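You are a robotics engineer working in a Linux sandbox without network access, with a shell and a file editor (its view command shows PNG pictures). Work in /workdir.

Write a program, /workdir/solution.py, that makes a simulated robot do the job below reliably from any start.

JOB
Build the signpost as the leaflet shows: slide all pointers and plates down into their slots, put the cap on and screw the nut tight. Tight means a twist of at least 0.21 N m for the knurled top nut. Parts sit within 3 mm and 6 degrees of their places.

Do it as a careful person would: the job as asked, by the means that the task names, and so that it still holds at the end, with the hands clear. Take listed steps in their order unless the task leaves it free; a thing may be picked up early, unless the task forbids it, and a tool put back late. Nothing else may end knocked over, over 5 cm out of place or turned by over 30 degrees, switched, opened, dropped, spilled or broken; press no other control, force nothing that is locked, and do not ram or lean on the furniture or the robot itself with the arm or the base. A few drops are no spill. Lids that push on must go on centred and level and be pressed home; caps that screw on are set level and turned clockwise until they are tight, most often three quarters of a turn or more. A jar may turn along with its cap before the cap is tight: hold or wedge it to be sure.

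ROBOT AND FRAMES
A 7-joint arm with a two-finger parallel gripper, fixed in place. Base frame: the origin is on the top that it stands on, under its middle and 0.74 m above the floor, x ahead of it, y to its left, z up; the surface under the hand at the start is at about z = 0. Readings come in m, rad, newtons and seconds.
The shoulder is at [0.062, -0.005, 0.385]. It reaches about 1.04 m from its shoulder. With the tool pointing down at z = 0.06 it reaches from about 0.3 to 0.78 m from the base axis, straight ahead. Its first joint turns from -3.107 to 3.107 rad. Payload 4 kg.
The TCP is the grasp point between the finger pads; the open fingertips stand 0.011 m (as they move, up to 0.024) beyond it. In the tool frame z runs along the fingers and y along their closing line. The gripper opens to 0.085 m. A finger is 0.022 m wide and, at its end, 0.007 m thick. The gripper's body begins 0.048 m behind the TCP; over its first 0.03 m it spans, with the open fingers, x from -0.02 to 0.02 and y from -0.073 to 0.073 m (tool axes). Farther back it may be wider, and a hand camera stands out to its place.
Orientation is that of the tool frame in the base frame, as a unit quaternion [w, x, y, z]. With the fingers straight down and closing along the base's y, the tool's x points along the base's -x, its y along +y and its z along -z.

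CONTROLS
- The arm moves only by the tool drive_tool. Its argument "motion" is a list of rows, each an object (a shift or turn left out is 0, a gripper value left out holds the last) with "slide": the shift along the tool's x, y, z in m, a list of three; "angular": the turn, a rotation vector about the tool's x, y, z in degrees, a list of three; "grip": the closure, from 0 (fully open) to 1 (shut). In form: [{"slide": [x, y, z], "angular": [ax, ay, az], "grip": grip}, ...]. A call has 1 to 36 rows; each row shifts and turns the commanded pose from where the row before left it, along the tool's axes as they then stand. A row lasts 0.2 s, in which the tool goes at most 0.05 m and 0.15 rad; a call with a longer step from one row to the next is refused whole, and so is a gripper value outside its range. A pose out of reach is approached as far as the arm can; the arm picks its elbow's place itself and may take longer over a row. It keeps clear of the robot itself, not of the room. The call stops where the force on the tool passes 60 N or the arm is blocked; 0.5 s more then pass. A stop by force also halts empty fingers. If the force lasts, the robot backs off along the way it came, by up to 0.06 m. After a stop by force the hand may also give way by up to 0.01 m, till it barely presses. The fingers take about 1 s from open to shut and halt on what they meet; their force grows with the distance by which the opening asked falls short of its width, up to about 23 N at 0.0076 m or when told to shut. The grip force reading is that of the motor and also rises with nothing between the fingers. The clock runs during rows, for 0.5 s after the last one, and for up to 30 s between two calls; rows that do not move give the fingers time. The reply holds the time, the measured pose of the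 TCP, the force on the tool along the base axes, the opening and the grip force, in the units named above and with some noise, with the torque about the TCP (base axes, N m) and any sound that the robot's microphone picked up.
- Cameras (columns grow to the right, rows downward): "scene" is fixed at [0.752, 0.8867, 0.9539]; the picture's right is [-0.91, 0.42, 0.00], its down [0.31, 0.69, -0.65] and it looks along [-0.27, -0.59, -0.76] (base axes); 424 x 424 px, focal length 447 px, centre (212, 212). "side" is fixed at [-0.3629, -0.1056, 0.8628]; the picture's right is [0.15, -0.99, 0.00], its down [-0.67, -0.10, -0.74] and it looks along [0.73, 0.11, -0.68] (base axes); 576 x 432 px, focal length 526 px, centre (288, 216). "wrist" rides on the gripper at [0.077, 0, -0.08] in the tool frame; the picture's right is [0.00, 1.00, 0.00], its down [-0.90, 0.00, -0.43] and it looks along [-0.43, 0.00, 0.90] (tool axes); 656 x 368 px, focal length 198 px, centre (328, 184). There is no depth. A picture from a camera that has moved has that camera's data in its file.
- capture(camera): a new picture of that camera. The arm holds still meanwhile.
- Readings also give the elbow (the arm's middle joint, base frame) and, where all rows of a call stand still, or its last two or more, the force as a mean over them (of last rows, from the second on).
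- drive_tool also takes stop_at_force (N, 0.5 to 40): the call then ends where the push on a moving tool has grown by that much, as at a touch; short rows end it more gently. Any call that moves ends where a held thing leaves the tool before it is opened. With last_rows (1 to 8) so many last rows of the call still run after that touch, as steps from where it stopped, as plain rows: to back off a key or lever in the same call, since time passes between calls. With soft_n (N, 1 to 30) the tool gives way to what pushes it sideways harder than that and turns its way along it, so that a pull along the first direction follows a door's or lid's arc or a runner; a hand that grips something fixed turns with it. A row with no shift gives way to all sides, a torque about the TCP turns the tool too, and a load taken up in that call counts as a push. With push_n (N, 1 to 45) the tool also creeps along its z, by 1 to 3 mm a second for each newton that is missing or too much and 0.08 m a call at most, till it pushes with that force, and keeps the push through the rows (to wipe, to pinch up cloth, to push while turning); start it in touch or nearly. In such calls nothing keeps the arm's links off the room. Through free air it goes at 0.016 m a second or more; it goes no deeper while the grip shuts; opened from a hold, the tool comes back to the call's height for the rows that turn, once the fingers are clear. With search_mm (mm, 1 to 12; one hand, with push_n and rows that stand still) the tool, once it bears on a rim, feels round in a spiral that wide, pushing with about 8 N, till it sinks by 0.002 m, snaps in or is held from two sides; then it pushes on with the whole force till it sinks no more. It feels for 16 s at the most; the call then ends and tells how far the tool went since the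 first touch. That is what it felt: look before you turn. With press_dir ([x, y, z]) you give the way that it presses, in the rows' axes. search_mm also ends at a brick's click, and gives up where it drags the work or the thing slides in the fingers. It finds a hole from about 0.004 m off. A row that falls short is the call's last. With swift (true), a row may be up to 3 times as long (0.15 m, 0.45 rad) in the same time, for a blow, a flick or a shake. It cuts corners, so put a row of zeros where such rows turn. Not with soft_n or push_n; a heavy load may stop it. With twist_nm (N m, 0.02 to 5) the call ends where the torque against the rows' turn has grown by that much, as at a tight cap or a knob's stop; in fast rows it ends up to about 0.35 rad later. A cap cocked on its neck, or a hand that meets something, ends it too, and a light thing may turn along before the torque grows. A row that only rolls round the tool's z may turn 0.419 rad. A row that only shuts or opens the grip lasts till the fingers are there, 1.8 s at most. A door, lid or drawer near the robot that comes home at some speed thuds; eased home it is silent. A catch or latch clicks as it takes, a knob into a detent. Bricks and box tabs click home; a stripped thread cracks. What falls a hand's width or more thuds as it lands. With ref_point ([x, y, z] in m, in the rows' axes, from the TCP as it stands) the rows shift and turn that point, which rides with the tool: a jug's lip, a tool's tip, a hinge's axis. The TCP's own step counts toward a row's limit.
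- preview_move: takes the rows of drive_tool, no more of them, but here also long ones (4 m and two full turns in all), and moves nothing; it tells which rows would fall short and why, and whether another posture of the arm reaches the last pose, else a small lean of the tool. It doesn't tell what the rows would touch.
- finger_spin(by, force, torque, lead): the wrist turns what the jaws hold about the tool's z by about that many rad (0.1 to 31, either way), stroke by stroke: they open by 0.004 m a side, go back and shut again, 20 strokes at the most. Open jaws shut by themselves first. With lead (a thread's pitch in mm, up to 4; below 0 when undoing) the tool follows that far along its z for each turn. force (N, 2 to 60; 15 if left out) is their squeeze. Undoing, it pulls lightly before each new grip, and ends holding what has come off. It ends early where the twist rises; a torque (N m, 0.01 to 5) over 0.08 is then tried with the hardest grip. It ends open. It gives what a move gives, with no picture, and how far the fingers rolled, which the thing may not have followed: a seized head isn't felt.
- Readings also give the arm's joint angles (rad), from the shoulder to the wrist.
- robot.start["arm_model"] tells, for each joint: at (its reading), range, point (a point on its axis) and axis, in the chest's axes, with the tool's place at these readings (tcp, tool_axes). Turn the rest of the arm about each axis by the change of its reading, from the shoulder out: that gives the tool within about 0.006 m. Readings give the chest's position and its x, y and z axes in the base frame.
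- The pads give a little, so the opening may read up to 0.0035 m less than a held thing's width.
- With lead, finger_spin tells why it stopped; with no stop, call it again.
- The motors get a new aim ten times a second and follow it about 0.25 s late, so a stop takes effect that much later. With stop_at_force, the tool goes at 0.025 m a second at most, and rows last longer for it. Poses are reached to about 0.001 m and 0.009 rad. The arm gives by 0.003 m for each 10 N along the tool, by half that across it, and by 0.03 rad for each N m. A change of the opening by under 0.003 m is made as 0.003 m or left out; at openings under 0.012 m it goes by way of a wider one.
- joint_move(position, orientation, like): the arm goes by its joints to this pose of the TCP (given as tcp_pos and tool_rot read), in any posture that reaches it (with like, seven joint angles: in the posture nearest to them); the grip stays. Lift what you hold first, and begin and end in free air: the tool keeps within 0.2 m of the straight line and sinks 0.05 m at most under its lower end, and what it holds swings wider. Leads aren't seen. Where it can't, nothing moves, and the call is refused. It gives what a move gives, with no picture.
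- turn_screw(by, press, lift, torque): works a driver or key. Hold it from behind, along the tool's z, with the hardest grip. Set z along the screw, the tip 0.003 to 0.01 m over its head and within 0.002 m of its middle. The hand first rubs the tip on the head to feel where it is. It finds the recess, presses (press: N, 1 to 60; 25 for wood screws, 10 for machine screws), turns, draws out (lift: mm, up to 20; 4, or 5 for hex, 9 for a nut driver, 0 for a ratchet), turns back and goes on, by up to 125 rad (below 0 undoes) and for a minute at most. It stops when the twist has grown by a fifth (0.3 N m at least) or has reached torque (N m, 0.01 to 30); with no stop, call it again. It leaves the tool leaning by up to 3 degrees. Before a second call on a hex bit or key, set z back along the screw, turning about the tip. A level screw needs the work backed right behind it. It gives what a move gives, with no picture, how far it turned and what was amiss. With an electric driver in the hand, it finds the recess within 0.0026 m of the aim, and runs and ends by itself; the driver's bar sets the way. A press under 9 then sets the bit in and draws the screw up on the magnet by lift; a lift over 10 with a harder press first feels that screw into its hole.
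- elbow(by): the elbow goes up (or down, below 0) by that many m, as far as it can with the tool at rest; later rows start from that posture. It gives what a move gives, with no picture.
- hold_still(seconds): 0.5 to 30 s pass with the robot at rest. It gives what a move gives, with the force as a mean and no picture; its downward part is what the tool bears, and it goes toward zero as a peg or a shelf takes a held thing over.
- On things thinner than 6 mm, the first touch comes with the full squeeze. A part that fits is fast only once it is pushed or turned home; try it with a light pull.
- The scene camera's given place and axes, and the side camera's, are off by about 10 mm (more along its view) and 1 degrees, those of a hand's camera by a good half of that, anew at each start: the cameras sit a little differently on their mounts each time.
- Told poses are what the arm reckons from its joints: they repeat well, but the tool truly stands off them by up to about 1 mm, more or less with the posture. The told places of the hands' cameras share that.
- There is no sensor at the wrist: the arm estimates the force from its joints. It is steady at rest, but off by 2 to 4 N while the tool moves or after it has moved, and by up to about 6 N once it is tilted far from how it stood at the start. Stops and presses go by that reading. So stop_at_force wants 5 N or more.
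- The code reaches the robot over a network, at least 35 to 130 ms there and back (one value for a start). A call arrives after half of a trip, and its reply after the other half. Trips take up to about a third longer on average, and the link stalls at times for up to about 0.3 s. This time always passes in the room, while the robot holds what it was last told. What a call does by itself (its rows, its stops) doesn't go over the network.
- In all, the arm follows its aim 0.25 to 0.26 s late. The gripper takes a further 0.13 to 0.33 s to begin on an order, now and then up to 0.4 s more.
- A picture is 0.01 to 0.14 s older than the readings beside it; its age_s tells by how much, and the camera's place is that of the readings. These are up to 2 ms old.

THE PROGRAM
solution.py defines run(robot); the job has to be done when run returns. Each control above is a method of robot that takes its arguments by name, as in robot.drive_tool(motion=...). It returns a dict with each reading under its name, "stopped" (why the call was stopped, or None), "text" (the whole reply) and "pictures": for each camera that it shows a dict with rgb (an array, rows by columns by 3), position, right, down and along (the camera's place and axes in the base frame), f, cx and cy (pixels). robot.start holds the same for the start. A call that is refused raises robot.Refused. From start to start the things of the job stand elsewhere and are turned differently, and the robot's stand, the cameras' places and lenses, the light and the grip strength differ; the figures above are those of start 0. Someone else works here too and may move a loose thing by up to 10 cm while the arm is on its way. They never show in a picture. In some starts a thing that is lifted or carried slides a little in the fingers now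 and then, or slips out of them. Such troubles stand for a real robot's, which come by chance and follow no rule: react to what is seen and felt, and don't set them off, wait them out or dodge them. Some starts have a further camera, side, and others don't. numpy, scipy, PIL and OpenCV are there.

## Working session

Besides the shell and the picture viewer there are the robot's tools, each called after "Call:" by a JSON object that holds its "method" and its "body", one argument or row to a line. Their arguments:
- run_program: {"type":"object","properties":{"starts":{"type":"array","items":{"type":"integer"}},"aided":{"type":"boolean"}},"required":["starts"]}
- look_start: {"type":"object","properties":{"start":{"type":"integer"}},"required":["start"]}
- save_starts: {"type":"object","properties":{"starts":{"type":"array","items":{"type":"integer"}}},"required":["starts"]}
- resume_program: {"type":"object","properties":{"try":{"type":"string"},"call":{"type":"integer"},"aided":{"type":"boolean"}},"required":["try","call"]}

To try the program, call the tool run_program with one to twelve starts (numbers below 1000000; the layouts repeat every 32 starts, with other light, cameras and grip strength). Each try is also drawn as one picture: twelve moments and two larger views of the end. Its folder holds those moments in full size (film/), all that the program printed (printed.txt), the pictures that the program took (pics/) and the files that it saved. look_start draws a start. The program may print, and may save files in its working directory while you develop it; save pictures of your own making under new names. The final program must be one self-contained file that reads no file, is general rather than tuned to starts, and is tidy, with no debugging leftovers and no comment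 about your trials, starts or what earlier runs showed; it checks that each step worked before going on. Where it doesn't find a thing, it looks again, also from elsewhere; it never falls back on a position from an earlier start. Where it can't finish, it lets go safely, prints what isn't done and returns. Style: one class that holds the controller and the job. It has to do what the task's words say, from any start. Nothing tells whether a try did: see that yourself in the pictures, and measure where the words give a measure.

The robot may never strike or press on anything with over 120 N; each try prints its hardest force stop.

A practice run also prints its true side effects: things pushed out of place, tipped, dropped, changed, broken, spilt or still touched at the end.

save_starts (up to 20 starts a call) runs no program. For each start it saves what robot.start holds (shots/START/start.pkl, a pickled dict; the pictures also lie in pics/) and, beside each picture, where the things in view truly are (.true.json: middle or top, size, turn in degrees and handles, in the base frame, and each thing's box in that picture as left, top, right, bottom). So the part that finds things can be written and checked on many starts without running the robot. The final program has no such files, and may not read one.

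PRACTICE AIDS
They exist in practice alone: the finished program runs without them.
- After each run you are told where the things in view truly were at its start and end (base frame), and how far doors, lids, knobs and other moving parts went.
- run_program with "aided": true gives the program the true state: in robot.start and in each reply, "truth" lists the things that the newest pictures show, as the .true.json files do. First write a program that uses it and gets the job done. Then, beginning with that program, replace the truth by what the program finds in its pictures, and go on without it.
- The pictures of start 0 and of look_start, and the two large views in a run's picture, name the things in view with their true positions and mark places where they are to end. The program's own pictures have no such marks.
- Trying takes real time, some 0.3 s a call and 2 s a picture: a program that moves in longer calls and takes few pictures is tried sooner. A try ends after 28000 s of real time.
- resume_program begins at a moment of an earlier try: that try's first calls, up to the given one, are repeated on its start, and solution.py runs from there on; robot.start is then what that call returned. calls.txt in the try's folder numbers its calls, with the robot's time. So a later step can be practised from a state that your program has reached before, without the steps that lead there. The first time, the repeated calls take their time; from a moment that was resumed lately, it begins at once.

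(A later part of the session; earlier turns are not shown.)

```bash
cd /workdir && wc -l src/*.py dev/*.py && cat src/a_geom.py src/b_things.py
```

```text
   136 src/a_geom.py
   244 src/b_things.py
   469 src/c_vision.py
   129 src/d_arm.py
   231 src/e_ctrl.py
   235 src/f_look.py
   405 src/g_job.py
    49 dev/base.py
    53 dev/calib0.py
    34 dev/calib1.py
    31 dev/calib2.py
    29 dev/debug.py
    31 dev/e1.py
    14 dev/e10.py
    39 dev/e2.py
    17 dev/e3.py
    35 dev/e4.py
    35 dev/e5.py
    33 dev/e6.py
    14 dev/e7.py
    30 dev/e8.py
    15 dev/e9.py
     4 dev/ed.py
    34 dev/ev1.py
    13 dev/ev2.py
    25 dev/ev3.py
     5 dev/full.py
    23 dev/gev.py
    24 dev/gev0.py
    16 dev/gset.py
    12 dev/gshow.py
    32 dev/kin.py
     5 dev/lev.py
     8 dev/lev1.py
    14 dev/lev2.py
    14 dev/lev3.py
    40 dev/lib.py
    27 dev/lset.py
    14 dev/map.py
    15 dev/mkres.py
    56 dev/plan1.py
    11 dev/post0.py
    30 dev/post1.py
    25 dev/refs.py
    14 dev/show.py
    17 dev/stand.py
    14 dev/t_kin.py
    77 dev/trace.py
  2877 total
"""Build the signpost of the leaflet: six pointers, two plates, the cap and the nut."""
from contextlib import suppress
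from itertools import product
from types import SimpleNamespace

import cv2
import numpy as np
from scipy.spatial import ConvexHull
from scipy.spatial.transform import Rotation

# ---------------------------------------------------------------- poses (4 x 4 matrices)

UP = np.array([0.0, 0.0, 1.0])


def shift(x=0.0, y=0.0, z=0.0):
    pose = np.eye(4)
    pose[:3, 3] = x, y, z
    return pose


def spin(vector):
    """The turn by a rotation vector (rad)."""
    pose = np.eye(4)
    pose[:3, :3] = cv2.Rodrigues(np.asarray(vector, float))[0]
    return pose


def turn(axis, degrees):
    return spin(np.radians(degrees) * np.eye(3)['xyz'.index(axis)])


def nudge(step):
    """The pose of a small step: three shifts, then a rotation vector."""
    return shift(*step[:3]) @ spin(step[3:6])


def nudges(steps):
    poses = np.tile(np.eye(4), (len(steps), 1, 1))
    poses[:, :3, 3], poses[:, :3, :3] = steps[:, :3], Rotation.from_rotvec(steps[:, 3:]).as_matrix()
    return poses


def step_of(pose):
    return np.r_[pose[:3, 3], Rotation.from_matrix(pose[:3, :3]).as_rotvec()]


def inverse(pose):
    return np.linalg.inv(pose)


def apply(pose, points):
    return np.asarray(points, float) @ pose[:3, :3].T + pose[:3, 3]


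def apply_each(poses, points):
    return points @ poses[:, :3, :3].transpose(0, 2, 1) + poses[:, None, :3, 3]


def unit(vectors):
    return vectors / np.maximum(np.linalg.norm(vectors, axis=-1, keepdims=True), 1e-12)


def frame(axes, place):
    """The pose with these three (rounded) axes at this place."""
    u, _, vt = np.linalg.svd(np.array(axes, float).T)
    pose = shift(*place)
    pose[:3, :3] = u @ vt
    return pose


def heading(pose):
    """Where the pose's x axis points, in degrees about the vertical."""
    return np.degrees(np.arctan2(pose[1, 0], pose[0, 0]))


def angle_between(a, b):
    return np.degrees(np.arccos(np.clip(np.dot(a, b), -1, 1)))


# ---------------------------------------------------------------- shapes (unions of convex pieces)

def prism(outline, axis, low, high):
    """An outline drawn out along an axis (0, 1, 2); all in mm. Gives its corners and edges in m."""
    rings = [np.insert(np.array(outline, float), axis, level, axis=1) / 1000 for level in (low, high)]
    edges = [(a, b) for ring in rings for a, b in zip(ring, np.roll(ring, -1, axis=0))]
    return np.vstack(rings), edges + list(zip(*rings))


def block(x0, x1, y0, y1, z0, z1):
    return prism([(x0, y0), (x1, y0), (x1, y1), (x0, y1)], 2, z0, z1)


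def lathe(profile, sides=16):
    """A convex body turned about z, from (radius, z) pairs in mm."""
    angles = np.arange(sides) * 2 * np.pi / sides
    rings = [np.c_[r * np.cos(angles), r * np.sin(angles), np.full(sides, z)] / 1000 for r, z in profile]
    return np.vstack(rings), []


def edge_points(edges, spacing, most):
    """Points along edges, with the edges' directions."""
    points, along = [np.empty((0, 3))], [np.empty((0, 3))]
    for a, b in edges:
        count = int(np.clip(np.linalg.norm(b - a) / spacing, 1, most))
        points.append(a + np.outer((np.arange(count) + 1) / (count + 1), b - a))
        along.append(np.tile(unit(b - a), (count, 1)))
    return np.vstack(points), np.vstack(along)


def lattice(xs, ys, zs):
    return np.array([(x, y, z) for x in xs for y in ys for z in zs]) / 1000


def solid(*pieces, core=None, edges=None, spacing=0.003, most=14):
    """A shape: the corners and faces of its pieces, points on those edges that can show, and points inside."""
    hulls = [np.unique(ConvexHull(corners).equations.round(7), axis=0) for corners, _ in pieces]
    size = max(map(len, hulls))
    faces = np.array([np.vstack([h, np.tile(h[0], (size - len(h), 1))]) for h in hulls])
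    points, along = edge_points(edges or [e for _, own in pieces for e in own], spacing, most)
    if edges is None:
        free = ((points @ faces[..., :3].transpose(0, 2, 1) + faces[:, None, :, 3]).max(2) < 1e-5).sum(0) < 2
        points, along = points[free], along[free]
    return SimpleNamespace(corners=[c for c, _ in pieces], faces=faces, points=points, along=along, core=core)


def blocked(shape, pose, eye, points, reach):
    """Which sight lines from the eye to the points meet the shape, within that share of their length."""
    local = inverse(pose)
    eye = apply(local, eye)
    rate = (apply(local, points) - eye) @ shape.faces[..., :3].transpose(0, 2, 1)
    height = (shape.faces[..., :3] @ eye + shape.faces[..., 3])[:, None, :]
    at = -height / np.where(np.abs(rate) < 1e-12, 1e-12, rate)
    enter = np.where(rate <= -1e-12, at, 0).max(2)
    leave = np.where(rate > -1e-12, at, np.inf).min(2)
    return ((enter < leave) & (enter < reach)).any(0)


# ---------------------------------------------------------------- the things (sizes in mm)
# Post: z up from the table, x to its right, y to its back. Pointer and plate: the origin is the
# middle of the T's back, x leads away from the post, z is up. Cap and nut: z up from the underside.

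POST_TOP = 0.227
STUD_TOP = 0.247
SLOT_AT = 0.0116                # from the post's axis to the back of a T that sits in the middle of its slot
SLOT_FLOOR = 0.050
SLOT_TURN = {'right': 0, 'left': 180, 'front': -90}


def post_shape():
    slotted = [(19, -19), (19, -2.55), (15.9, -2.55), (15.9, -7.5), (11.05, -7.5), (11.05, 7.5),
               (15.9, 7.5), (15.9, 2.55), (19, 2.55), (19, 19)]
    lines = [(slotted, degrees, POST_TOP) for degrees in SLOT_TURN.values()]
    lines += [([(19, -19), (19, 19)], 90, POST_TOP)]
    lines += [([(48, -48), (48, 48)], degrees, 0.004) for degrees in (0, 90, 180, 270)]
    edges = []
    for line, degrees, level in lines:
        corners = apply(turn('z', degrees), [(x / 1000, y / 1000, level) for x, y in line])
        edges += list(zip(corners, corners[1:]))
    return solid(block(-19, 19, -19, 19, 0, POST_TOP * 1000), block(-26, 26, -26, 26, 0, 35),
                 lathe([(4.5, POST_TOP * 1000), (4.5, STUD_TOP * 1000)], 8), edges=edges, spacing=0.002)


POST = post_shape()
POINTER_PIECES = (block(0, 3.7, -6.85, 6.85, -27.5, 27.5),
                  prism([(3.7, -27.5), (180, -27.5), (205, 0), (180, 27.5), (3.7, 27.5)], 1, -2, 2))
POINTER = solid(*POINTER_PIECES, core=np.vstack([lattice(range(6, 176, 13), [0], (-22, -14, 14, 22)),
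                                                 lattice(range(6, 200, 9), [0], [0])]))
PLATE_PIECES = (block(0, 3.7, -6.85, 6.85, -41.2, 41.2), block(3.7, 8, -2, 2, -41.2, 41.2),
                block(8, 11, -32, 32, -41.2, 41.2))
PLATE = solid(*PLATE_PIECES, core=lattice([9.5], (-28, -20, 0, 20, 28), (-16, -3, 10, 23, 33, 39)))
FINE = {'pointer': solid(*POINTER_PIECES, core=np.vstack([POINTER.core, lattice([2], (-5, 5), range(-24, 25, 6))]),
                         spacing=0.001, most=30),
        'plate': solid(*PLATE_PIECES, core=PLATE.core, spacing=0.001, most=20)}
CAP = solid(block(-22.5, 22.5, -22.5, 22.5, 0, 16), core=lattice((-18, -8, 8, 18), (-18, -8, 8, 18), (3, 13)),
            spacing=0.0015)
NUT = solid(lathe([(14.55, 0), (14.55, 18), (13.5, 20), (10.6, 22), (3, 25)], 32),
            core=lattice((-9, 0, 9), (-9, 0, 9), (8, 18)))
RACK = solid(block(-95, 95, -72, 72, 0, 12),
             *[block(x - 8, x + 8, y + side - 3.5, y + side + 3.5, 12, 28)
               for x in (-55, 55) for y in (-54, 0, 54) for side in (-6.3, 6.3)],
             core=lattice(range(-87, 88, 29), range(-65, 66, 26), [12]), spacing=0.008)
STAND = solid(block(-78, 78, -28, 28, 0, 10), block(-78, 78, -15, -7, 10, 26), block(-78, 78, 7, 15, 10, 26),
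              core=lattice(range(-72, 73, 18), (-23, -11, 11, 23), [10]))
LEAFLET = solid(prism([(-96, 0), (96, 0), (40, 265)], 0, -210, 210),
                core=np.vstack([lattice(range(-195, 196, 39), [z / 2 - 94], [z]) for z in (8, 70, 130, 200, 250)]))


def rest(middle, pose, give):
    """A way to lie on the table: the pose with the thing's middle over the origin, and how much that may vary
    (up in mm, then about the table's x and y in degrees)."""
    return SimpleNamespace(pose=pose @ shift(*-np.array(middle) / 1000), middle=np.array(middle) / 1000,
                           sigma=np.r_[give[0] / 1000, np.radians(give[1:])])


# Per kind: its shape, its length and width from above (m), the heights where it shows, and its ways to lie.
KINDS = {
    'pointer': (POINTER, (0.2, 0.025), (0.012, 0.03, 0.048),
                [rest((102, 0, 0), shift(z=0.033), (7, 1.5, 4)),
                 rest((102, 0, 0), shift(z=0.01) @ turn('x', 90), (7, 10, 5))]),
    'plate': (PLATE, (0.06, 0.02), (0.01, 0.04, 0.06, 0.08),
              [rest((5.5, 0, 0), shift(z=0.049) @ turn('z', 90), (4, 2, 1)),
               rest((5.5, 0, 0), shift(z=0.008) @ turn('y', -90), (4, 8, 5)),
               rest((5.5, 0, 0), shift(z=0.008) @ turn('y', 90), (4, 5, 5))]),
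    'cap': (CAP, (0.04, 0.04), (0.008, 0.016), [rest((0, 0, 8), shift(z=0.009), (3, 2, 2))]),
    'nut': (NUT, (0.025, 0.025), (0.012,), [rest((0, 0, 12), shift(z=0.013), (3, 0.1, 0.1))]),
    'rack': (RACK, (0.19, 0.144), (0.012,), [rest((0, 0, 0), np.eye(4), (0.1, 0.1, 0.1))]),
    'stand': (STAND, (0.156, 0.056), (0.01, 0.02), [rest((0, 0, 0), np.eye(4), (0.1, 0.1, 0.1))]),
    'leaflet': (LEAFLET, (0.42, 0.17), (0.06, 0.12), [rest((0, 0, 0), np.eye(4), (0.1, 0.1, 0.1))])}
# Poses, from a part's own, in which it looks much the same: a pointer's two ends, a plate's two sides.
ALIKE = {'pointer': [shift(0.102 + x) @ turn('z', end) @ shift(-0.102)
                     for end in (0, 180) for x in (-0.024, -0.012, 0, 0.012, 0.024)],
         'plate': [np.eye(4)] + [shift(x) @ turn('z', 180) @ shift(-x) for x in (0.0055, 0.0095)]}
COLOUR_OF = {'snowflake plate': 'orange', 'house name plate': 'white', 'post cap': 'black', 'knurled top nut': 'yellow',
             'leaflet': 'white', 'first rack': 'walnut', 'second rack': 'walnut', 'plate stand': 'walnut'}
BENCH = np.array([0.65, 0.44])  # half the table's size; the post stands in its middle
ROBOT = solid(block(-105, 120, -145, 225, 60, 103), block(-85, -15, 145, 215, 0, 900), block(5, 115, -55, 55, 0, 440),
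              lathe([(110, 0), (110, 60)]))
POST_FOOT = solid(block(-50, 50, -50, 50, 0, 8))
BENCH_TOP = solid(block(-650, 650, -440, 440, -1, 0))


def kind_of(name):
    return name.split()[-1]


def colour_of(name):
    return COLOUR_OF.get(name, name.split()[0])


def middle_of(name, pose):
    return apply(pose, KINDS[kind_of(name)][3][0].middle)


# ---------------------------------------------------------------- the hand (tool frame)

def fingertip(opening):
    """How far the fingertips stand beyond the TCP."""
    return 0.024 - 0.057 + np.sqrt(0.057 ** 2 - (opening / 2 - 0.006) ** 2)


def hand_balls(opening):
    """The hand as balls (x, y, z, radius); the first PAD_BALLS of them are the finger pads."""
    gap, tip, share = opening / 2, fingertip(opening), opening / 0.085
    pads = [(x, gap + r, tip - back, r) for x in (-0.008, 0, 0.008)
            for back, r in ((0.0035, 0.0035), (0.011, 0.006), (0.02, 0.006), (0.03, 0.006))]
    root, knee = np.array([gap + 0.008, tip - 0.044]), np.array([gap + 0.023, tip - 0.049])
    outer, inner = np.array([0.054 + 0.008 * share, -0.065 - 0.023 * share]), np.array([0.013, -0.078])
    links = [(x, *(a + (b - a) * s), 0.009) for a, b in ((knee, outer), (root, inner))
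             for s in np.linspace(0, 1, 5) for x in (-0.009, 0.009)]
    side = np.array(pads + links + [(0, 0.02, -0.069, 0.021), (0, 0.024, -0.087, 0.02), (0.058, 0.028, -0.149, 0.022)])
    both = np.stack([side, side * [1, -1, 1, 1]], 1).reshape(-1, 4)
    return np.vstack([both, [(0, 0, -0.068, 0.021), (0, 0, -0.115, 0.041), (0, 0, -0.15, 0.042),
                             (-0.04, 0, -0.097, 0.02), (0.078, 0, -0.097, 0.02), (0.052, 0, -0.111, 0.011),
                             (0.058, 0, -0.149, 0.022)]])


PAD_BALLS = 24


def finger_outlines(opening):
    """Convex point sets that cover the fingers and the palm, as the hand's camera sees them."""
    gap, tip = opening / 2, fingertip(opening)
    pad = [(x, y, z) for x in (-0.012, 0.012) for y in (gap - 0.001, gap + 0.014) for z in (tip + 0.001, tip - 0.04)]
    links = [(x, y, z) for x in (-0.02, 0.02) for y, z in ((gap - 0.001, tip - 0.039), (gap + 0.033, tip - 0.04),
                                                         (0.075, -0.08), (0, -0.08))]
    palm = [(x, y, z) for x in (-0.022, 0.022) for y in (0, 0.03) for z in (-0.046, -0.08)]
    return [np.array(part) * [1, side, 1] for part in (pad, links, palm) for side in (1, -1)]


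def ball_grid(xs, ys, zs, radius):
    return np.insert(lattice(xs, ys, zs), 3, radius / 1000, axis=1)


# Boxes (mm) that hold each kind of thing, and balls that stand for it while it is carried.
BULK = {'post': [((-19, -19, 0), (19, 19, 227)), ((-4, -4, 227), (4, 4, 247)), ((-48, -48, 0), (48, 48, 12)),
                 ((-27, -27, 0), (27, 27, 36))],
        'pointer': [((0, -7, -27.5), (4, 7, 27.5)), ((4, -2, -27.5), (190, 2, 27.5)), ((190, -2, -15), (205, 2, 15))],
        'plate': [((0, -7, -41.2), (8, 7, 41.2)), ((8, -32, -41.2), (11, 32, 41.2))],
        'cap': [((-22.5, -22.5, 0), (22.5, 22.5, 16))],
        'nut': [((-14, -14, 0), (14, 14, 25))],
        'rack': [((-95, -72, 0), (95, 72, 12))] + [((x - 9, y - 10, 12), (x + 9, y + 10, 28))
                                                   for x in (-55, 55) for y in (-54, 0, 54)],
        'stand': [((-78, -28, 0), (78, 28, 10)), ((-78, -15, 10), (78, 15, 26))],
        'leaflet': [((-220, z / 2 - 106, z), (220, 100, z + 68)) for z in (0, 68, 136, 204)]}
BALLS = {'pointer': np.vstack([ball_grid(range(4, 181, 16), [0], (-23.5, 0, 23.5), 4), ball_grid([201], [0], [0], 4)]),
         'plate': ball_grid([7], range(-28, 29, 14), (-37, -12, 12, 37), 4),
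         'cap': ball_grid((-15, 0, 15), (-15, 0, 15), [8], 8),
         'nut': ball_grid([0], [0], [13], 13)}


# ---------------------------------------------------------------- the leaflet's steps

WORDS = {'green pointer': 'Village  30 min', 'brown pointer': 'Old Mill  20 min', 'red pointer': 'North Ridge  2 h',
         'pink pointer': 'Winter Trail  1 h', 'blue pointer': 'High Pass  3 h', 'yellow pointer': 'Lake Valley  45 min'}

STEPS = {'green pointer': ('right', 0), 'brown pointer': ('left', 0), 'red pointer': ('right', 1),
         'pink pointer': ('left', 1), 'blue pointer': ('right', 2), 'yellow pointer': ('left', 2),
         'snowflake plate': ('front', 0), 'house name plate': ('front', 1), 'post cap': None, 'knurled top nut': None}
SURVEY_ORDER = ['leaflet', 'green pointer', 'red pointer', 'pink pointer', 'blue pointer', 'yellow pointer',
                'snowflake plate', 'house name plate', 'plate stand', 'brown pointer', 'post cap', 'knurled top nut',
                'first rack', 'second rack']
UNDERSIDE = {'pointer': -0.0275, 'plate': -0.0412, 'cap': 0, 'nut': 0}
CAP_SEAT = 0.217
NUT_SEAT = 0.233
NUT_START = 0.2405              # the nut's underside where its thread first takes
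PITCH = 0.00125
TWIST = 0.26                    # N m, with a margin over the 0.21 that count as tight


def seat_of(name):
    """Where a part belongs, in the post's frame."""
    kind = kind_of(name)
    if STEPS[name] is None:
        return shift(z=CAP_SEAT if kind == 'cap' else NUT_SEAT)
    side, level = STEPS[name]
    return turn('z', SLOT_TURN[side]) @ shift(SLOT_AT, 0, SLOT_FLOOR - (2 * level + 1) * UNDERSIDE[kind])


def rise_of(name):
    """How far above its seat a part first meets the post."""
    top = {'cap': STUD_TOP - 0.010, 'nut': STUD_TOP}.get(kind_of(name), POST_TOP)
    return top - seat_of(name)[2, 3] - UNDERSIDE[kind_of(name)]


# ---------------------------------------------------------------- ways to hold the parts

def holds_of(kind):
    """Per hold: the tool's pose in the part's frame, the width held, the opening beforehand, a cost, how far the
    hand may stay higher for the table's sake, how the shutting fingers tip the part, and whether it suits the post."""
    rows = []

    def add(pose, width, gape, cost, spare=0.0, tip=0, fits=False):
        tipped = shift(z=UNDERSIDE[kind]) @ turn('x', tip) @ shift(z=-UNDERSIDE[kind])
        for flip in (0, 180):
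            rows.append((pose @ turn('z', flip), width / 1000, gape / 1000, cost, spare / 1000, tipped,
                         fits and (flip == 0 or kind in ('cap', 'nut'))))

    def at(x, z, lean):
        return shift(x / 1000, 0, z / 1000) @ turn('y', 180 + lean)

    def low_corner(width, lean):
        return 1000 * fingertip(width / 1000) * np.cos(np.radians(lean)) + 11 * abs(np.sin(np.radians(lean)))

    if kind == 'pointer':
        for x, lean in product((32, 42, 55, 72, 90, 125, 160), range(-70, 71, 10)):
            for z in (19, 25):
                add(at(x, z, lean), 4, 26, abs(lean) / 200 + (z - 19) / 15 + max(0, x - 100) / 200, fits=x <= 90)
            if x in (42, 90, 160) and lean > 20:
                add(turn('x', 180) @ at(x, 19, lean), 4, 26, 1)
            for tip in (-36, -26, -14, 14, 26, 36) if x in (32, 90, 160) else ():
                add(at(x, 25, lean), 4, min(20 + 1.8 * abs(tip), 85), 3 + abs(tip) / 10 + (lean / 30) ** 2, tip=tip)
        for lean, deep in product(np.arange(-80, -29, 10), (6, 13)):
            add(at(2, 16, lean) @ shift(z=-deep / 1000), 13.7, 34, 2.5 + deep / 20)
        for side, x, lean, under in product((90, -90), range(35, 176, 20), range(-45, 46, 15), (4, 8)):
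            add(turn('x', side) @ at(x, low_corner(55, lean) - under, lean), 55, 70,
                1 + abs(x - 95) / 60 + abs(lean) / 45 - under / 15, spare=under - 1.5)
        for side, lean in product((90, -90), range(-60, 61, 10)):
            add(turn('x', side) @ shift(0.00185) @ turn('z', 90) @ at(0, low_corner(3.7, lean) + 1.5, lean), 3.7, 16,
                5 + abs(lean) / 20)
    elif kind == 'plate':
        for lean, x, z in product(range(-90, 91, 10), (9.5, 15), (26, 33)):
            add(at(x, z, lean), 64, 76, abs(lean) / 200 + (x - 9.5) / 20 + (z - 26) / 20, fits=-30 < lean < 80)
        for lean, z in product((40, 50, 60, 75, 90), (0, 20)):
            add(at(1.5 + low_corner(64, 90 - lean), z, lean), 64, 76, 1, spare=3, fits=lean < 70 and z > 0)
            add(at(7 - low_corner(14, 90 - lean), z, -lean), 14, 36, 1, spare=1)
    elif kind == 'cap':
        for side, lean in product((0, 90), range(-60, 61, 15)):
            add(turn('z', side) @ at(0.12 * lean, low_corner(45, lean) + 3, lean), 45, 62, abs(lean) / 45, fits=True)
    else:
        for side, lean in product(range(0, 180, 15), range(-60, 61, 15)):
            add(turn('z', side) @ at(0.2 * lean, low_corner(30, lean) + 3, lean), 30, 48, abs(lean) / 45, fits=lean == 0)
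    return SimpleNamespace(**dict(zip(('grip', 'width', 'gape', 'cost', 'spare', 'tipped', 'fits'), map(np.array, zip(*rows)))))


HOLDS = {kind: holds_of(kind) for kind in UNDERSIDE}

# How a part can be set down on its own, and what that costs: upright, and a pointer also on its T or flat.
STANCES = {kind: [(shift(-0.1 * (kind == 'pointer'), 0, -below), 0)] for kind, below in UNDERSIDE.items()}
STANCES['pointer'] += [(turn('y', -90), 2.5)] + [(shift(-0.1, 0, 0.007) @ turn('x', side), 6) for side in (90, -90)]
```

```bash
cd /workdir && cat src/c_vision.py
```

```text
# ---------------------------------------------------------------- pictures

def make_view(picture):
    """A picture with its camera, and a mask of the pixels that count."""
    rgb = picture['rgb'].astype(np.float32)
    pose = frame([picture['right'], picture['down'], picture['along']], picture['position'])
    return SimpleNamespace(rgb=rgb, pose=pose, focal=picture['f'], tool=None,
                           centre=np.array([picture['cx'] - 0.5, picture['cy'] - 0.5]),
                           clear=np.ones(rgb.shape[:2], np.float32), maps={})


def project(view, points):
    local = apply(inverse(view.pose), points)
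    depth = local[..., 2:]
    return np.where(depth > 0.005, local[..., :2] / np.maximum(depth, 0.005) * view.focal + view.centre, -1e4)


def lookup(image, pixels):
    """The image's values at these pixels, zero outside it."""
    flat = pixels.reshape(-1, 2).astype(np.float32)
    padded = np.resize(flat, (len(flat) // 1024 + 1, 1024, 2))
    values = cv2.remap(image, padded, None, cv2.INTER_LINEAR)
    return values.reshape(-1, *image.shape[2:])[:len(flat)].reshape(*pixels.shape[:-1], *image.shape[2:])


def paint(mask, view, point_sets, value):
    """Fill the outlines of convex point sets into a mask."""
    for points in point_sets:
        depth = apply(inverse(view.pose), points)[:, 2] - 0.01
        ahead, behind = points[depth > 0], points[depth <= 0]
        share = depth[depth > 0, None] / (depth[depth > 0, None] - depth[depth <= 0])
        cuts = ahead[:, None] + share[..., None] * (behind - ahead[:, None])
        if len(ahead):
            pixels = project(view, np.vstack([ahead, cuts.reshape(-1, 3)]))
            cv2.fillConvexPoly(mask, cv2.convexHull(np.round(pixels * 16).astype(np.int32)), value, shift=4)
    return mask


def tints(view):
    """Per pixel: redness, blueness and brightness (log ratios), measured against the wood in the picture."""
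    if 'tints' not in view.maps:
        level = np.log(view.rgb + 8)
        red, green, blue = level.transpose(2, 0, 1)
        wood = level[(red > green + 0.1) & (green > blue + 0.15) & (view.clear > 0)]
        wood = wood if len(wood) > 500 else level.reshape(-1, 3)
        red, green, blue = (level - np.median(wood[wood[:, 1] >= np.median(wood[:, 1])], axis=0)).transpose(2, 0, 1)
        view.maps['tints'] = np.dstack([red - green, blue - green, green])
    return view.maps['tints']


def ramp(value, low, high):
    return np.clip((value - low) / (high - low), 0, 1)


# Colours, as tests on a pixel's redness r, blueness b and brightness v.
COLOURS = {
    'green': lambda r, b, v: ramp(r + 0.4 * b, -0.15, -0.3) * ramp(b, 0.3, 0.15) * ramp(r, -0.1, -0.22),
    'blue': lambda r, b, v: ramp(b - r, 0.55, 0.85) * ramp(b, 0.35, 0.5) * ramp(r, 0.05, -0.1),
    'pink': lambda r, b, v: ramp(r, 0.08, 0.25) * ramp(b - 0.25 * r, 0.15, 0.3),
    'red': lambda r, b, v: ramp(r + 0.5 * b, 0.2, 0.38) * ramp(b - 0.25 * r, 0.22, 0.1) * ramp(b, -0.5, -0.35),
    'yellow': lambda r, b, v: ramp(b, -0.25, -0.5) * ramp(r + 0.3 * b, 0.08, -0.02) * ramp(r, -0.25, -0.15),
    'orange': lambda r, b, v: ramp(b, -0.22, -0.45) * ramp(r + 0.25 * b, 0.1, 0.2) * ramp(r + 0.5 * b, 0.5, 0.35),
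    'brown': lambda r, b, v: (ramp(r, -0.05, 0.03) * ramp(b, -0.5, -0.35) * ramp(r + 0.5 * b, 0.32, 0.22)
                              * ramp(v - r, -0.4, -1.1)),
    'black': lambda r, b, v: ramp(v, -0.3, -0.55) * ramp(b - r, 0.15, 0.35) * ramp(b, 0.52, 0.42) * ramp(b, 0.05, 0.15),
    'white': lambda r, b, v: ramp(v, -0.75, -0.45) * ramp(b - r, 0.1, 0.25) * ramp(b - r, 0.8, 0.65) * ramp(r, 0.1, 0),
    'walnut': lambda r, b, v: ramp(r + 0.6 * b - 0.15 * v, 0.04, 0.17) * ramp(np.hypot(r - 0.1, b), 0.3, 0.2),
    'dark': lambda r, b, v: ramp(v, -0.2, -0.5) * ramp(b - r, 0.4, 0.6) * ramp(b - r, 1.25, 1.05),
    'grey': lambda r, b, v: ramp(v, -0.7, -0.4) * ramp(b - r, 0.2, 0.4)}


def shade(view, name):
    """How much each pixel looks like this colour, 0 to 1."""
    if name not in view.maps:
        like = COLOURS[name](*tints(view).transpose(2, 0, 1))
        if name == 'brown':                     # brown wood is all around, but only the pointer bears letters
            like = 0.5 * like + 2 * brown_lettering(view)
        view.maps[name] = (like * view.clear).astype(np.float32)
    return view.maps[name]


def brown_lettering(view):
    """How much each pixel looks like white print on a dark, warm ground."""
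    red, blue, bright = cv2.GaussianBlur(tints(view), (0, 0), 0.7).transpose(2, 0, 1)
    disc = cv2.getStructuringElement(cv2.MORPH_ELLIPSE, (13, 13))
    paler, brighter = (cv2.morphologyEx(level, cv2.MORPH_TOPHAT, disc) for level in (blue - red, bright))
    ground = cv2.morphologyEx(red, cv2.MORPH_CLOSE, disc)
    return (ramp(paler, 0.1, 0.3) * ramp(brighter, 0.15, 0.4) * ramp(bright - brighter, -0.35, -0.55)
            * ramp(ground, 0, 0.06) * ramp(ground, 0.45, 0.35) * ramp(blue - red, -0.15, 0.05))


def slopes(view):
    """The colour gradient's structure tensor (xx, xy, yy), squashed so that every clear edge counts alike."""
    if 'slopes' not in view.maps:
        smooth = cv2.GaussianBlur(np.sqrt(view.rgb), (0, 0), 1.0)
        dx, dy = (cv2.Sobel(smooth, -1, *order, scale=1 / 8) for order in ((1, 0), (0, 1)))
        tensor = np.dstack([(dx * dx).sum(2), (dx * dy).sum(2), (dy * dy).sum(2)])
        view.maps['slopes'] = tensor / (tensor[..., :1] + tensor[..., 2:] + 0.3) * view.clear[..., None]
    return view.maps['slopes']


def seen_edges(view, shape, pose, screens=()):
    """The shape's edge points that this view shows: in its own frame, as pixels, and the edges' normals."""
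    eye = view.pose[:3, 3]
    if not len(shape.points):                   # a round shape has no edges but its outline
        pixels = project(view, apply(pose, shape.corners[0]))
        ring = cv2.convexHull(pixels.astype(np.float32), returnPoints=False).ravel()
        normals = unit(pixels[np.roll(ring, 1)] - pixels[np.roll(ring, -1)])[:, ::-1] * [1, -1]
        shown = lookup(view.clear, pixels[ring]) > 0.99
        return shape.corners[0][ring][shown], pixels[ring][shown], normals[shown]
    points = apply(pose, shape.points)
    pixels = project(view, points)
    along = project(view, points + shape.along @ pose[:3, :3].T * 1e-3) - pixels
    scale = view.focal * 1e-3 / np.linalg.norm(points - eye, axis=1)
    shown = (lookup(view.clear, pixels) > 0.99) & (np.linalg.norm(along, axis=1) > 0.1 * scale)
    for other, place in [(shape, pose), *screens]:
        shown &= ~blocked(other, place, eye, points, 0.997)
    return shape.points[shown], pixels[shown], unit(along[shown])[:, ::-1] * [1, -1]


def on_edge(view, pixels, normals):
    """How clearly the picture has an edge with these normals at these pixels (1 at best)."""
    tensor, (nx, ny) = lookup(slopes(view), pixels), normals.T
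    across = tensor[..., 0] * nx * nx + 2 * tensor[..., 1] * nx * ny + tensor[..., 2] * ny * ny
    return 1.5 * across - 0.5 * (tensor[..., 0] + tensor[..., 2])


def edge_match(view, shape, pose, poses, screens=()):
    """For poses near the given one: the share of the shape's edges that lie on edges of the picture."""
    own, _, normals = seen_edges(view, shape, pose, screens)
    if len(own) < 8:
        return np.zeros(len(poses))
    return on_edge(view, project(view, apply_each(poses, own)), normals).mean(1)


def explained(view, shape, pose):
    """How much of the picture's edges the shape accounts for at this pose, and in how many places it should."""
    _, pixels, normals = seen_edges(view, shape, pose)
    if not len(pixels):
        return 0, 1
    single = np.unique((pixels / 2).round(), axis=0, return_index=True)[1]
    return (on_edge(view, pixels[single], normals[single]) - 0.25).sum(), len(single)


def profiles(image, pixels, normals, offsets):
    """The image along each normal, smoothed a little along the edge."""
    sideways = normals[:, None, None, ::-1] * [1, -1] * np.array([-0.8, 0, 0.8])[:, None]
    return lookup(image, pixels[:, None, None] + normals[:, None, None] * offsets[:, None, None] + sideways).mean(2)


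def peak(strength, offsets, span):
    """Per row, the offset and the height of the strongest peak, with near ones preferred."""
    inner = strength[:, 1:-1]
    crest = (inner >= strength[:, :-2]) & (inner >= strength[:, 2:])
    best = (inner * crest * np.exp(-0.5 * (offsets[1:-1] / span) ** 2)).argmax(1) + 1
    before, at, after = (strength[np.arange(len(best)), best + k] for k in (-1, 0, 1))
    part = np.clip(0.5 * (before - after) / np.minimum(before - 2 * at + after, -1e-6), -1, 1)
    return offsets[best] + part * (offsets[1] - offsets[0]), at * crest.any(1)


def sharp_edges(view, shape, pose, span, screens=()):
    """Pair the shape's edge points with the picture's edges within span pixels: points, pixels, normals, weights."""
    own, pixels, normals = seen_edges(view, shape, pose, screens)
    offsets = np.arange(-span - 1, span + 1.01, 0.25)
    colours = profiles(view.rgb, pixels, normals, offsets)
    found, height = peak(np.linalg.norm(colours[:, 6:] - colours[:, :-6], axis=2), offsets[3:-3], span)
    return own, pixels + normals * found[:, None], normals, ramp(height, 5, 30)


def misfit(view, pose, pairs):
    """The distances in pixels between the shape's edges at this pose and the edges they were paired with."""
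    own, pixels, normals, _ = pairs
    return ((project(view, apply(pose, own)) - pixels) * normals).sum(1)


def adjust(errors, start, sigma, scale):
    """A few robust Gauss-Newton steps. errors(x) gives distances and their weights; x is held near 0 by sigma."""
    x = np.array(start, float)
    for _ in range(3):
        error, weight = errors(x)
        rates = np.array([(errors(x + 1e-6 * e)[0] - error) / 1e-6 for e in np.eye(len(x))])
        weight = weight / (1 + (error / scale) ** 2) ** 2 / (3 * scale) ** 2
        x -= np.linalg.solve((rates * weight) @ rates.T + np.diag(sigma ** -2.0),
                             rates @ (weight * error) + x / sigma ** 2)
    return x


def fit(shape, pose, views, sigma, spans, pair=sharp_edges, about=None, start=np.zeros(6)):
    """Move the shape onto its edges in the views. sigma says how far it may shift and turn in the frame 'about'."""
    about = pose if about is None else about
    rest = inverse(about) @ pose
    sigma, step = np.maximum(sigma, 1e-6), start
    for span in spans:
        pairs = [pair(view, shape, about @ nudge(step) @ rest, span) for view in views]
        weights = np.concatenate([p[3] for p in pairs])

        def errors(x):
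            moved = about @ nudge(x) @ rest
            return np.concatenate([misfit(v, moved, p) for v, p in zip(views, pairs)]), weights
        step = adjust(errors, step, sigma, 0.4 * span)
    return about @ nudge(step) @ rest


def grid_of(*ranges):
    """All combinations of values, from (half width, step) pairs."""
    axes = [np.arange(-round(half / step), round(half / step) + 1) * step for half, step in ranges]
    return np.stack(np.meshgrid(*axes, indexing='ij'), -1).reshape(-1, len(axes))


def post_in(view, guess, reach, headings):
    """The post's pose as this one view has it, and how well it matches."""
    best = (-1, guess)
    pixel = (view.pose[2, 3] - POST_TOP) / view.focal
    offsets = grid_of((reach, pixel), (reach, pixel))
    for degrees in headings:
        pose = guess @ turn('z', degrees)
        poses = np.tile(pose, (len(offsets), 1, 1))
        poses[:, :2, 3] += offsets
        match = edge_match(view, POST, pose, poses)
        best = max(best, (match.max(), poses[match.argmax()]), key=lambda b: b[0])
    return best[1], best[0]


def post_sites(views):
    """Places on the table that look like the post's dark foot under its bright top, best first."""
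    cell = 0.005
    ground = np.dstack(np.meshgrid(np.arange(-0.2, 0.85, cell), np.arange(-0.85, 0.85, cell)))
    radius = np.hypot(*np.meshgrid(*[np.arange(-20, 21) * cell] * 2))

    def ring(view, name, level, low, high):
        kernel = ((radius >= low) & (radius < high)).astype(np.float32)
        plan = lookup(shade(view, name), project(view, np.insert(ground, 2, level, axis=2)))
        return cv2.filter2D(plan, -1, kernel / kernel.sum())

    total = 0
    for view in views:
        foot = ring(view, 'dark', 0.008, 0.02, 0.05) - 1.5 * ring(view, 'dark', 0.008, 0.07, 0.09)
        top = ring(view, 'grey', POST_TOP, 0, 0.018) - ring(view, 'grey', POST_TOP, 0.03, 0.05)
        votes = np.clip(foot, 0, 1) * (0.3 + np.clip(cv2.dilate(top, np.ones((3, 3))), 0, 1))
        total = total + votes * 0.3 + cv2.dilate(votes, np.ones((9, 9))) ** 2
    total[np.linalg.norm(ground, axis=2) < 0.18] = 0
    sites = []
    for _ in range(4):
        cell_at = np.unravel_index(total.argmax(), total.shape)
        sites.append((ground[cell_at], total[cell_at]))
        total[np.linalg.norm(ground - ground[cell_at], axis=2) < 0.1] = 0
    return sites


def calibrate(views, mount, post, rough):
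    """From views all round the post: the camera's true pose on the hand, the post's, and how well they match.
    rough says that neither is known well enough yet to pair the post's edges with those of the pictures."""
    x, sigma = np.zeros(9), np.array([0.008, 0.008, 0.012, 0.01, 0.01, 0.01, 0.02, 0.02, 0.1])

    def post_at(x):
        for view in views:
            view.pose = view.tool @ mount @ nudge(x[:6])
        return post @ nudge([x[6], x[7], 0, 0, 0, x[8]])

    if rough:
        ways = [[post_in(view, post @ turn('z', side), 0.014, (-4, -2, 0, 2, 4)) for view in views]
                for side in (0, 90, 180, 270)]
        alone = [pose for pose, _ in max(ways, key=lambda way: sum(match for _, match in way))]
        post, top = alone[0], POST.points[POST.points[:, 2] > 0.1][::4]
        marks = [project(view, apply(pose, top)) for view, pose in zip(views, alone)]

        def mark_errors(x):
            points = apply(post_at(x), top)
            error = np.concatenate([(project(view, points) - mark).ravel() for view, mark in zip(views, marks)])
            return error, np.ones(len(error))
        for scale in (20, 5, 2):
            x = adjust(mark_errors, x, sigma, scale)
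    for span in (3, 3, 2, 1.5, 1.2, 1.2):
        pairs = [sharp_edges(view, POST, post_at(x), span) for view in views]
        weights = np.concatenate([p[3] for p in pairs])
        x = adjust(lambda x: (np.concatenate([misfit(view, post_at(x), p) for view, p in zip(views, pairs)]), weights),
                   x, sigma, 0.4 * span)
    pose = post_at(x)
    return mount @ nudge(x[:6]), pose, np.mean([edge_match(view, POST, pose, pose[None])[0] for view in views])


def surround(view, shape, pose):
    """Points, in the shape's frame, that this view shows just outside its outline."""
    own, _, normals = seen_edges(view, shape, pose)
    points, eye = apply(pose, own), view.pose[:3, 3]
    width = 0.002 + 2 * np.linalg.norm(points - eye, axis=1, keepdims=True) / view.focal
    both = np.vstack([points + side * width * (normals @ view.pose[:3, :2].T) for side in (1, -1)])
    return apply(inverse(pose), both[~blocked(shape, pose, eye, both, np.inf)])


def shown_size(view, shape, pose):
    """How large the view shows the shape: the root of its unhidden area in pixels."""
    pixels = project(view, apply(pose, shape.core))
    share = lookup(view.clear, pixels).mean()
    if share < 0.3 or np.abs(pixels).max() > 3000:
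        return 0
    return share * np.sqrt(cv2.contourArea(cv2.convexHull(pixels.astype(np.float32))) + 0.5 * np.ptp(pixels, axis=0).max())


def best_views(views, shape, pose, count):
    sizes = [shown_size(view, shape, pose) for view in views]
    return [views[k] for k in np.argsort(sizes)[::-1][:count] if sizes[k] > 0]


def contrast(views, shape, colour, pose, poses):
    """For poses near the given one: how much more the shape has of the colour than its surround."""
    sums = np.zeros((2, 2, len(poses)))
    for view in views:
        weight = np.sqrt(shown_size(view, shape, pose))
        for side, points in enumerate((shape.core, surround(view, shape, pose))):
            if len(points):
                pixels = project(view, apply_each(poses, points))
                sums[side] += [weight * lookup(image, pixels).mean(1) for image in (shade(view, colour), view.clear)]
    inside, outside = sums[:, 0] / (sums[:, 1] + 0.3)
    return inside - outside


def likeness(views, shape, colour, pose):
    """How well the views show the shape at this pose, by its colour and by its edges (about 1 at best)."""
    if not views:
        return 0
    edges = np.average([edge_match(view, shape, pose, pose[None])[0] for view in views],
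                       weights=[shown_size(view, shape, pose) + 1e-6 for view in views])
    return 0.5 * (contrast(views, shape, colour, pose, pose[None])[0] + edges)


def climb(score, about, own, sigma, chance):
    """The step for which the pose about @ step @ own scores best, from ever narrower random steps."""
    mean, spread = np.zeros(6), np.array(sigma, float)
    for _ in range(8):
        steps = mean + spread * chance.normal(size=(150, 6))
        steps[0] = mean
        value = score(about @ nudge(mean) @ own, about @ nudges(steps) @ own) - 0.004 * ((steps / sigma) ** 2).sum(1)
        best = steps[np.argsort(value)[-15:]]
        mean, spread = best.mean(0), 0.7 * np.sqrt(((best - mean) ** 2).mean(0)) + 0.15 * spread
    return mean


def between_fingers(views, mount, name, guess):
    """A held part's pose in the tool frame, near the guess, and how well it matches. Between the pads it can only
    slide and pivot in their plane. The hand has moved between the views, so only the part's edges show in all."""
    kind, colour = kind_of(name), colour_of(name)
    shape, pivots = FINE.get(kind, KINDS[kind][0]), kind != 'nut'
    views = [SimpleNamespace(**{**vars(view), 'pose': mount}) for view in views]
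    tensors = np.array([slopes(view) for view in views])
    weakest = (tensors[..., :1] + tensors[..., 2:]).argmin(0)
    steady = SimpleNamespace(**{**vars(views[0]), 'maps': {'slopes': np.take_along_axis(tensors, weakest[None], 0)[0],
                                                           colour: np.min([shade(v, colour) for v in views], 0)}})
    pads = shift(z=0.008)
    own = inverse(pads) @ guess
    sight = unit((guess[:3, 3] - mount[:3, 3]) * [1, 0, 1])
    sigma = np.array([0.002, 0.0005, 0.002, 0.005, 0.06, 0.005] if pivots else [0.002, 0.0005, 0.0003, 0, 0, 0]) + 1e-5
    across, deep, pivot = grid_of((0.0072, 0.0004), (0.006, 0.002), (0.012 * pivots, 0.012)).T
    band = np.c_[np.outer(across, np.cross([0, 1, 0], sight)) + np.outer(deep, sight), np.outer(pivot, [0, 1, 0])]

    def doubt(steps):
        return 0.015 * np.sqrt(1 + ((steps / sigma) ** 2).sum(-1))

    size, fits = explained(steady, shape, guess)[1], []
    for middle in grid_of((0.252 * pivots, 0.036)) * np.eye(6)[4]:
        near, poses = pads @ nudge(middle) @ own, pads @ nudges(middle + band) @ own
        merits = (edge_match(steady, shape, near, poses) + 0.3 * contrast([steady], shape, colour, near, poses)
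                  - doubt(middle + band))
        pose = fit(shape, poses[merits.argmax()], views, sigma, (1.5, 1.2, 1.2), about=pads)
        match = 0.25 + explained(steady, shape, pose)[0] / size
        fits.append((pose, match - doubt(step_of(inverse(pads) @ pose @ inverse(own)))))
    return max(fits, key=lambda found: found[1])


def sites(views, name, post, count):
    """Places and headings on the table where the views show the thing's colour in about its size, best first."""
    _, (length, width), levels, _ = KINDS[kind_of(name)]
    cell = 0.005
    ground = np.dstack(np.meshgrid(*[np.arange(-half, half, cell) for half in BENCH]))
    found = seen = 0
    for view in views:
        for level in levels:
            if level not in view.maps:
                view.maps[level] = project(view, apply(post, np.insert(ground, 2, level, axis=2))).astype(np.float32)
            found = found + lookup(shade(view, colour_of(name)), view.maps[level])
            seen = seen + lookup(view.clear, view.maps[level])
    plan = found / (seen + 0.5)
    reach = int((np.hypot(length, width) / 2 + 0.03) / cell)
    x, y = np.meshgrid(*[np.arange(-reach, reach + 1) * cell] * 2)
    headings, votes = np.arange(0, 180, 10), []
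    for angle in np.radians(headings):
        out = np.maximum(np.abs(x * np.cos(angle) + y * np.sin(angle)) - length / 2,
                         np.abs(y * np.cos(angle) - x * np.sin(angle)) - width / 2)
        inner, outer = out < 0, (out > 0.012) & (out < 0.03)
        votes.append(cv2.filter2D(plan, -1, inner / inner.sum() - outer / outer.sum(), borderType=cv2.BORDER_CONSTANT))
    votes, found = np.array(votes), []
    for _ in range(count):
        k, row, column = np.unravel_index(votes.argmax(), votes.shape)
        if votes[k, row, column] < max(0.03, 0.25 * found[0][1] if found else 0):
            break
        found.append((post @ shift(*ground[row, column]) @ turn('z', headings[k]), votes[k, row, column]))
        votes[:, np.linalg.norm(ground - ground[row, column], axis=2) < 0.25 * length + 0.02] = 0
    return [site for site, _ in found]


def polish(views, name, pose):
    """The thing's pose on the edges near this pose, and its likeness there."""
    shape, _, _, rests = KINDS[kind_of(name)]
    near = best_views(views, shape, pose, 5)
    if not near:
        return 0, pose
    way = max(rests, key=lambda way: abs(way.pose[2, :3] @ pose[2, :3]))
    sigma = np.r_[0.008, 0.008, way.sigma[0], [way.sigma[1:].max()] * 2, 0.1]
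    pose = fit(shape, pose, near[:3], sigma, (4, 3, 2, 1.5), about=shift(*apply(pose, way.middle)))
    return likeness(near, shape, colour_of(name), pose), pose


def place_at(views, name, site, chance):
    """The thing's likeliest pose near a site, and its likeness there."""
    shape, (length, width), _, rests = KINDS[kind_of(name)]
    colour, tries = colour_of(name), []
    for way, degrees in product(rests, (0, 180) if length > width else (0, 45)):
        about = site @ turn('z', degrees) @ shift(*apply(way.pose, way.middle))
        own = inverse(about) @ site @ turn('z', degrees) @ way.pose
        near = best_views(views, shape, about @ own, 5)
        if near:
            sigma = np.r_[0.006 + 0.08 * length, 0.008 + 0.3 * width, way.sigma, 0.08 + (0.003 + 0.1 * width) / length]
            step = climb(lambda pose, poses: contrast(near, shape, colour, pose, poses), about, own, sigma, chance)
            score, pose = best_of(polish(near, name, about @ nudge(step) @ turn('z', off) @ own) for off in (0, -8, 8))
            tries.append((score - 0.03 * (way is not rests[0]), pose))
    score, pose = best_of(tries)
    if pose is None or kind_of(name) not in ALIKE:
        return score, pose
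    tries, near = [polish(views, name, pose @ other) for other in ALIKE[kind_of(name)]], best_views(views, shape, pose, 3)
    edges = np.array([sum(explained(view, FINE[kind_of(name)], pose)[0] for view in near) for _, pose in tries])
    return tries[np.argmax([score for score, _ in tries] + 0.3 * edges / max(edges.max(), 1))]


def best_of(finds):
    return max(finds, key=lambda found: found[0], default=(0, None))


def without(views, shape, pose, outside=False):
    """The views with this shape blanked out, or all that lies outside it."""
    cut = []
    for view in views:
        mask = paint(np.zeros(view.clear.shape, np.uint8), view, [apply(pose, c) for c in shape.corners], 1)
        keep = 1 - cv2.dilate(1 - mask if outside else mask, np.ones((3, 3)))
        tints(view)
        maps = {key: image for key, image in view.maps.items() if key == 'tints' or not isinstance(key, str)}
        cut.append(SimpleNamespace(**{**vars(view), 'clear': view.clear * keep, 'maps': maps}))
    return cut


def legibility(views, name, pose):
    """For each view that shows a pointer at this pose: how well its words match the right way up and upside down."""
    words = np.zeros((60, 520), np.uint8)
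    cv2.putText(words, WORDS[name], (10, 40), cv2.FONT_HERSHEY_SIMPLEX, 1.2, 255, 4, cv2.LINE_AA)
    left, _, width, _ = cv2.boundingRect(words)
    patterns = [cv2.GaussianBlur(cv2.resize(words[:, left:left + width].astype(np.float32), size,
                                            interpolation=cv2.INTER_AREA), (0, 0), 2)
                for size in product((276, 284, 292), (46, 53, 60))]
    matches = [(0, 0)]
    for view in best_views(views, POINTER, pose, 3):
        side = 1 if apply(inverse(pose), view.pose[:3, 3])[1] > 0 else -1
        x, z = np.meshgrid(np.arange(25, 188, 0.5)[::-side], np.arange(18, -18, -0.5))
        pixels = project(view, apply(pose, np.dstack([x, np.full(x.shape, 2 * side), z]) / 1000))
        face = lookup(view.rgb, pixels)[..., 1]
        ink = (face - np.median(face)) * lookup(view.clear, pixels) * (-1 if name == 'yellow pointer' else 1)
        matches.append([max(cv2.matchTemplate(ink[::way, ::way].copy(), pattern, cv2.TM_CCOEFF_NORMED).max()
                            for pattern in patterns) for way in (1, -1)])
    return np.array(matches)
```

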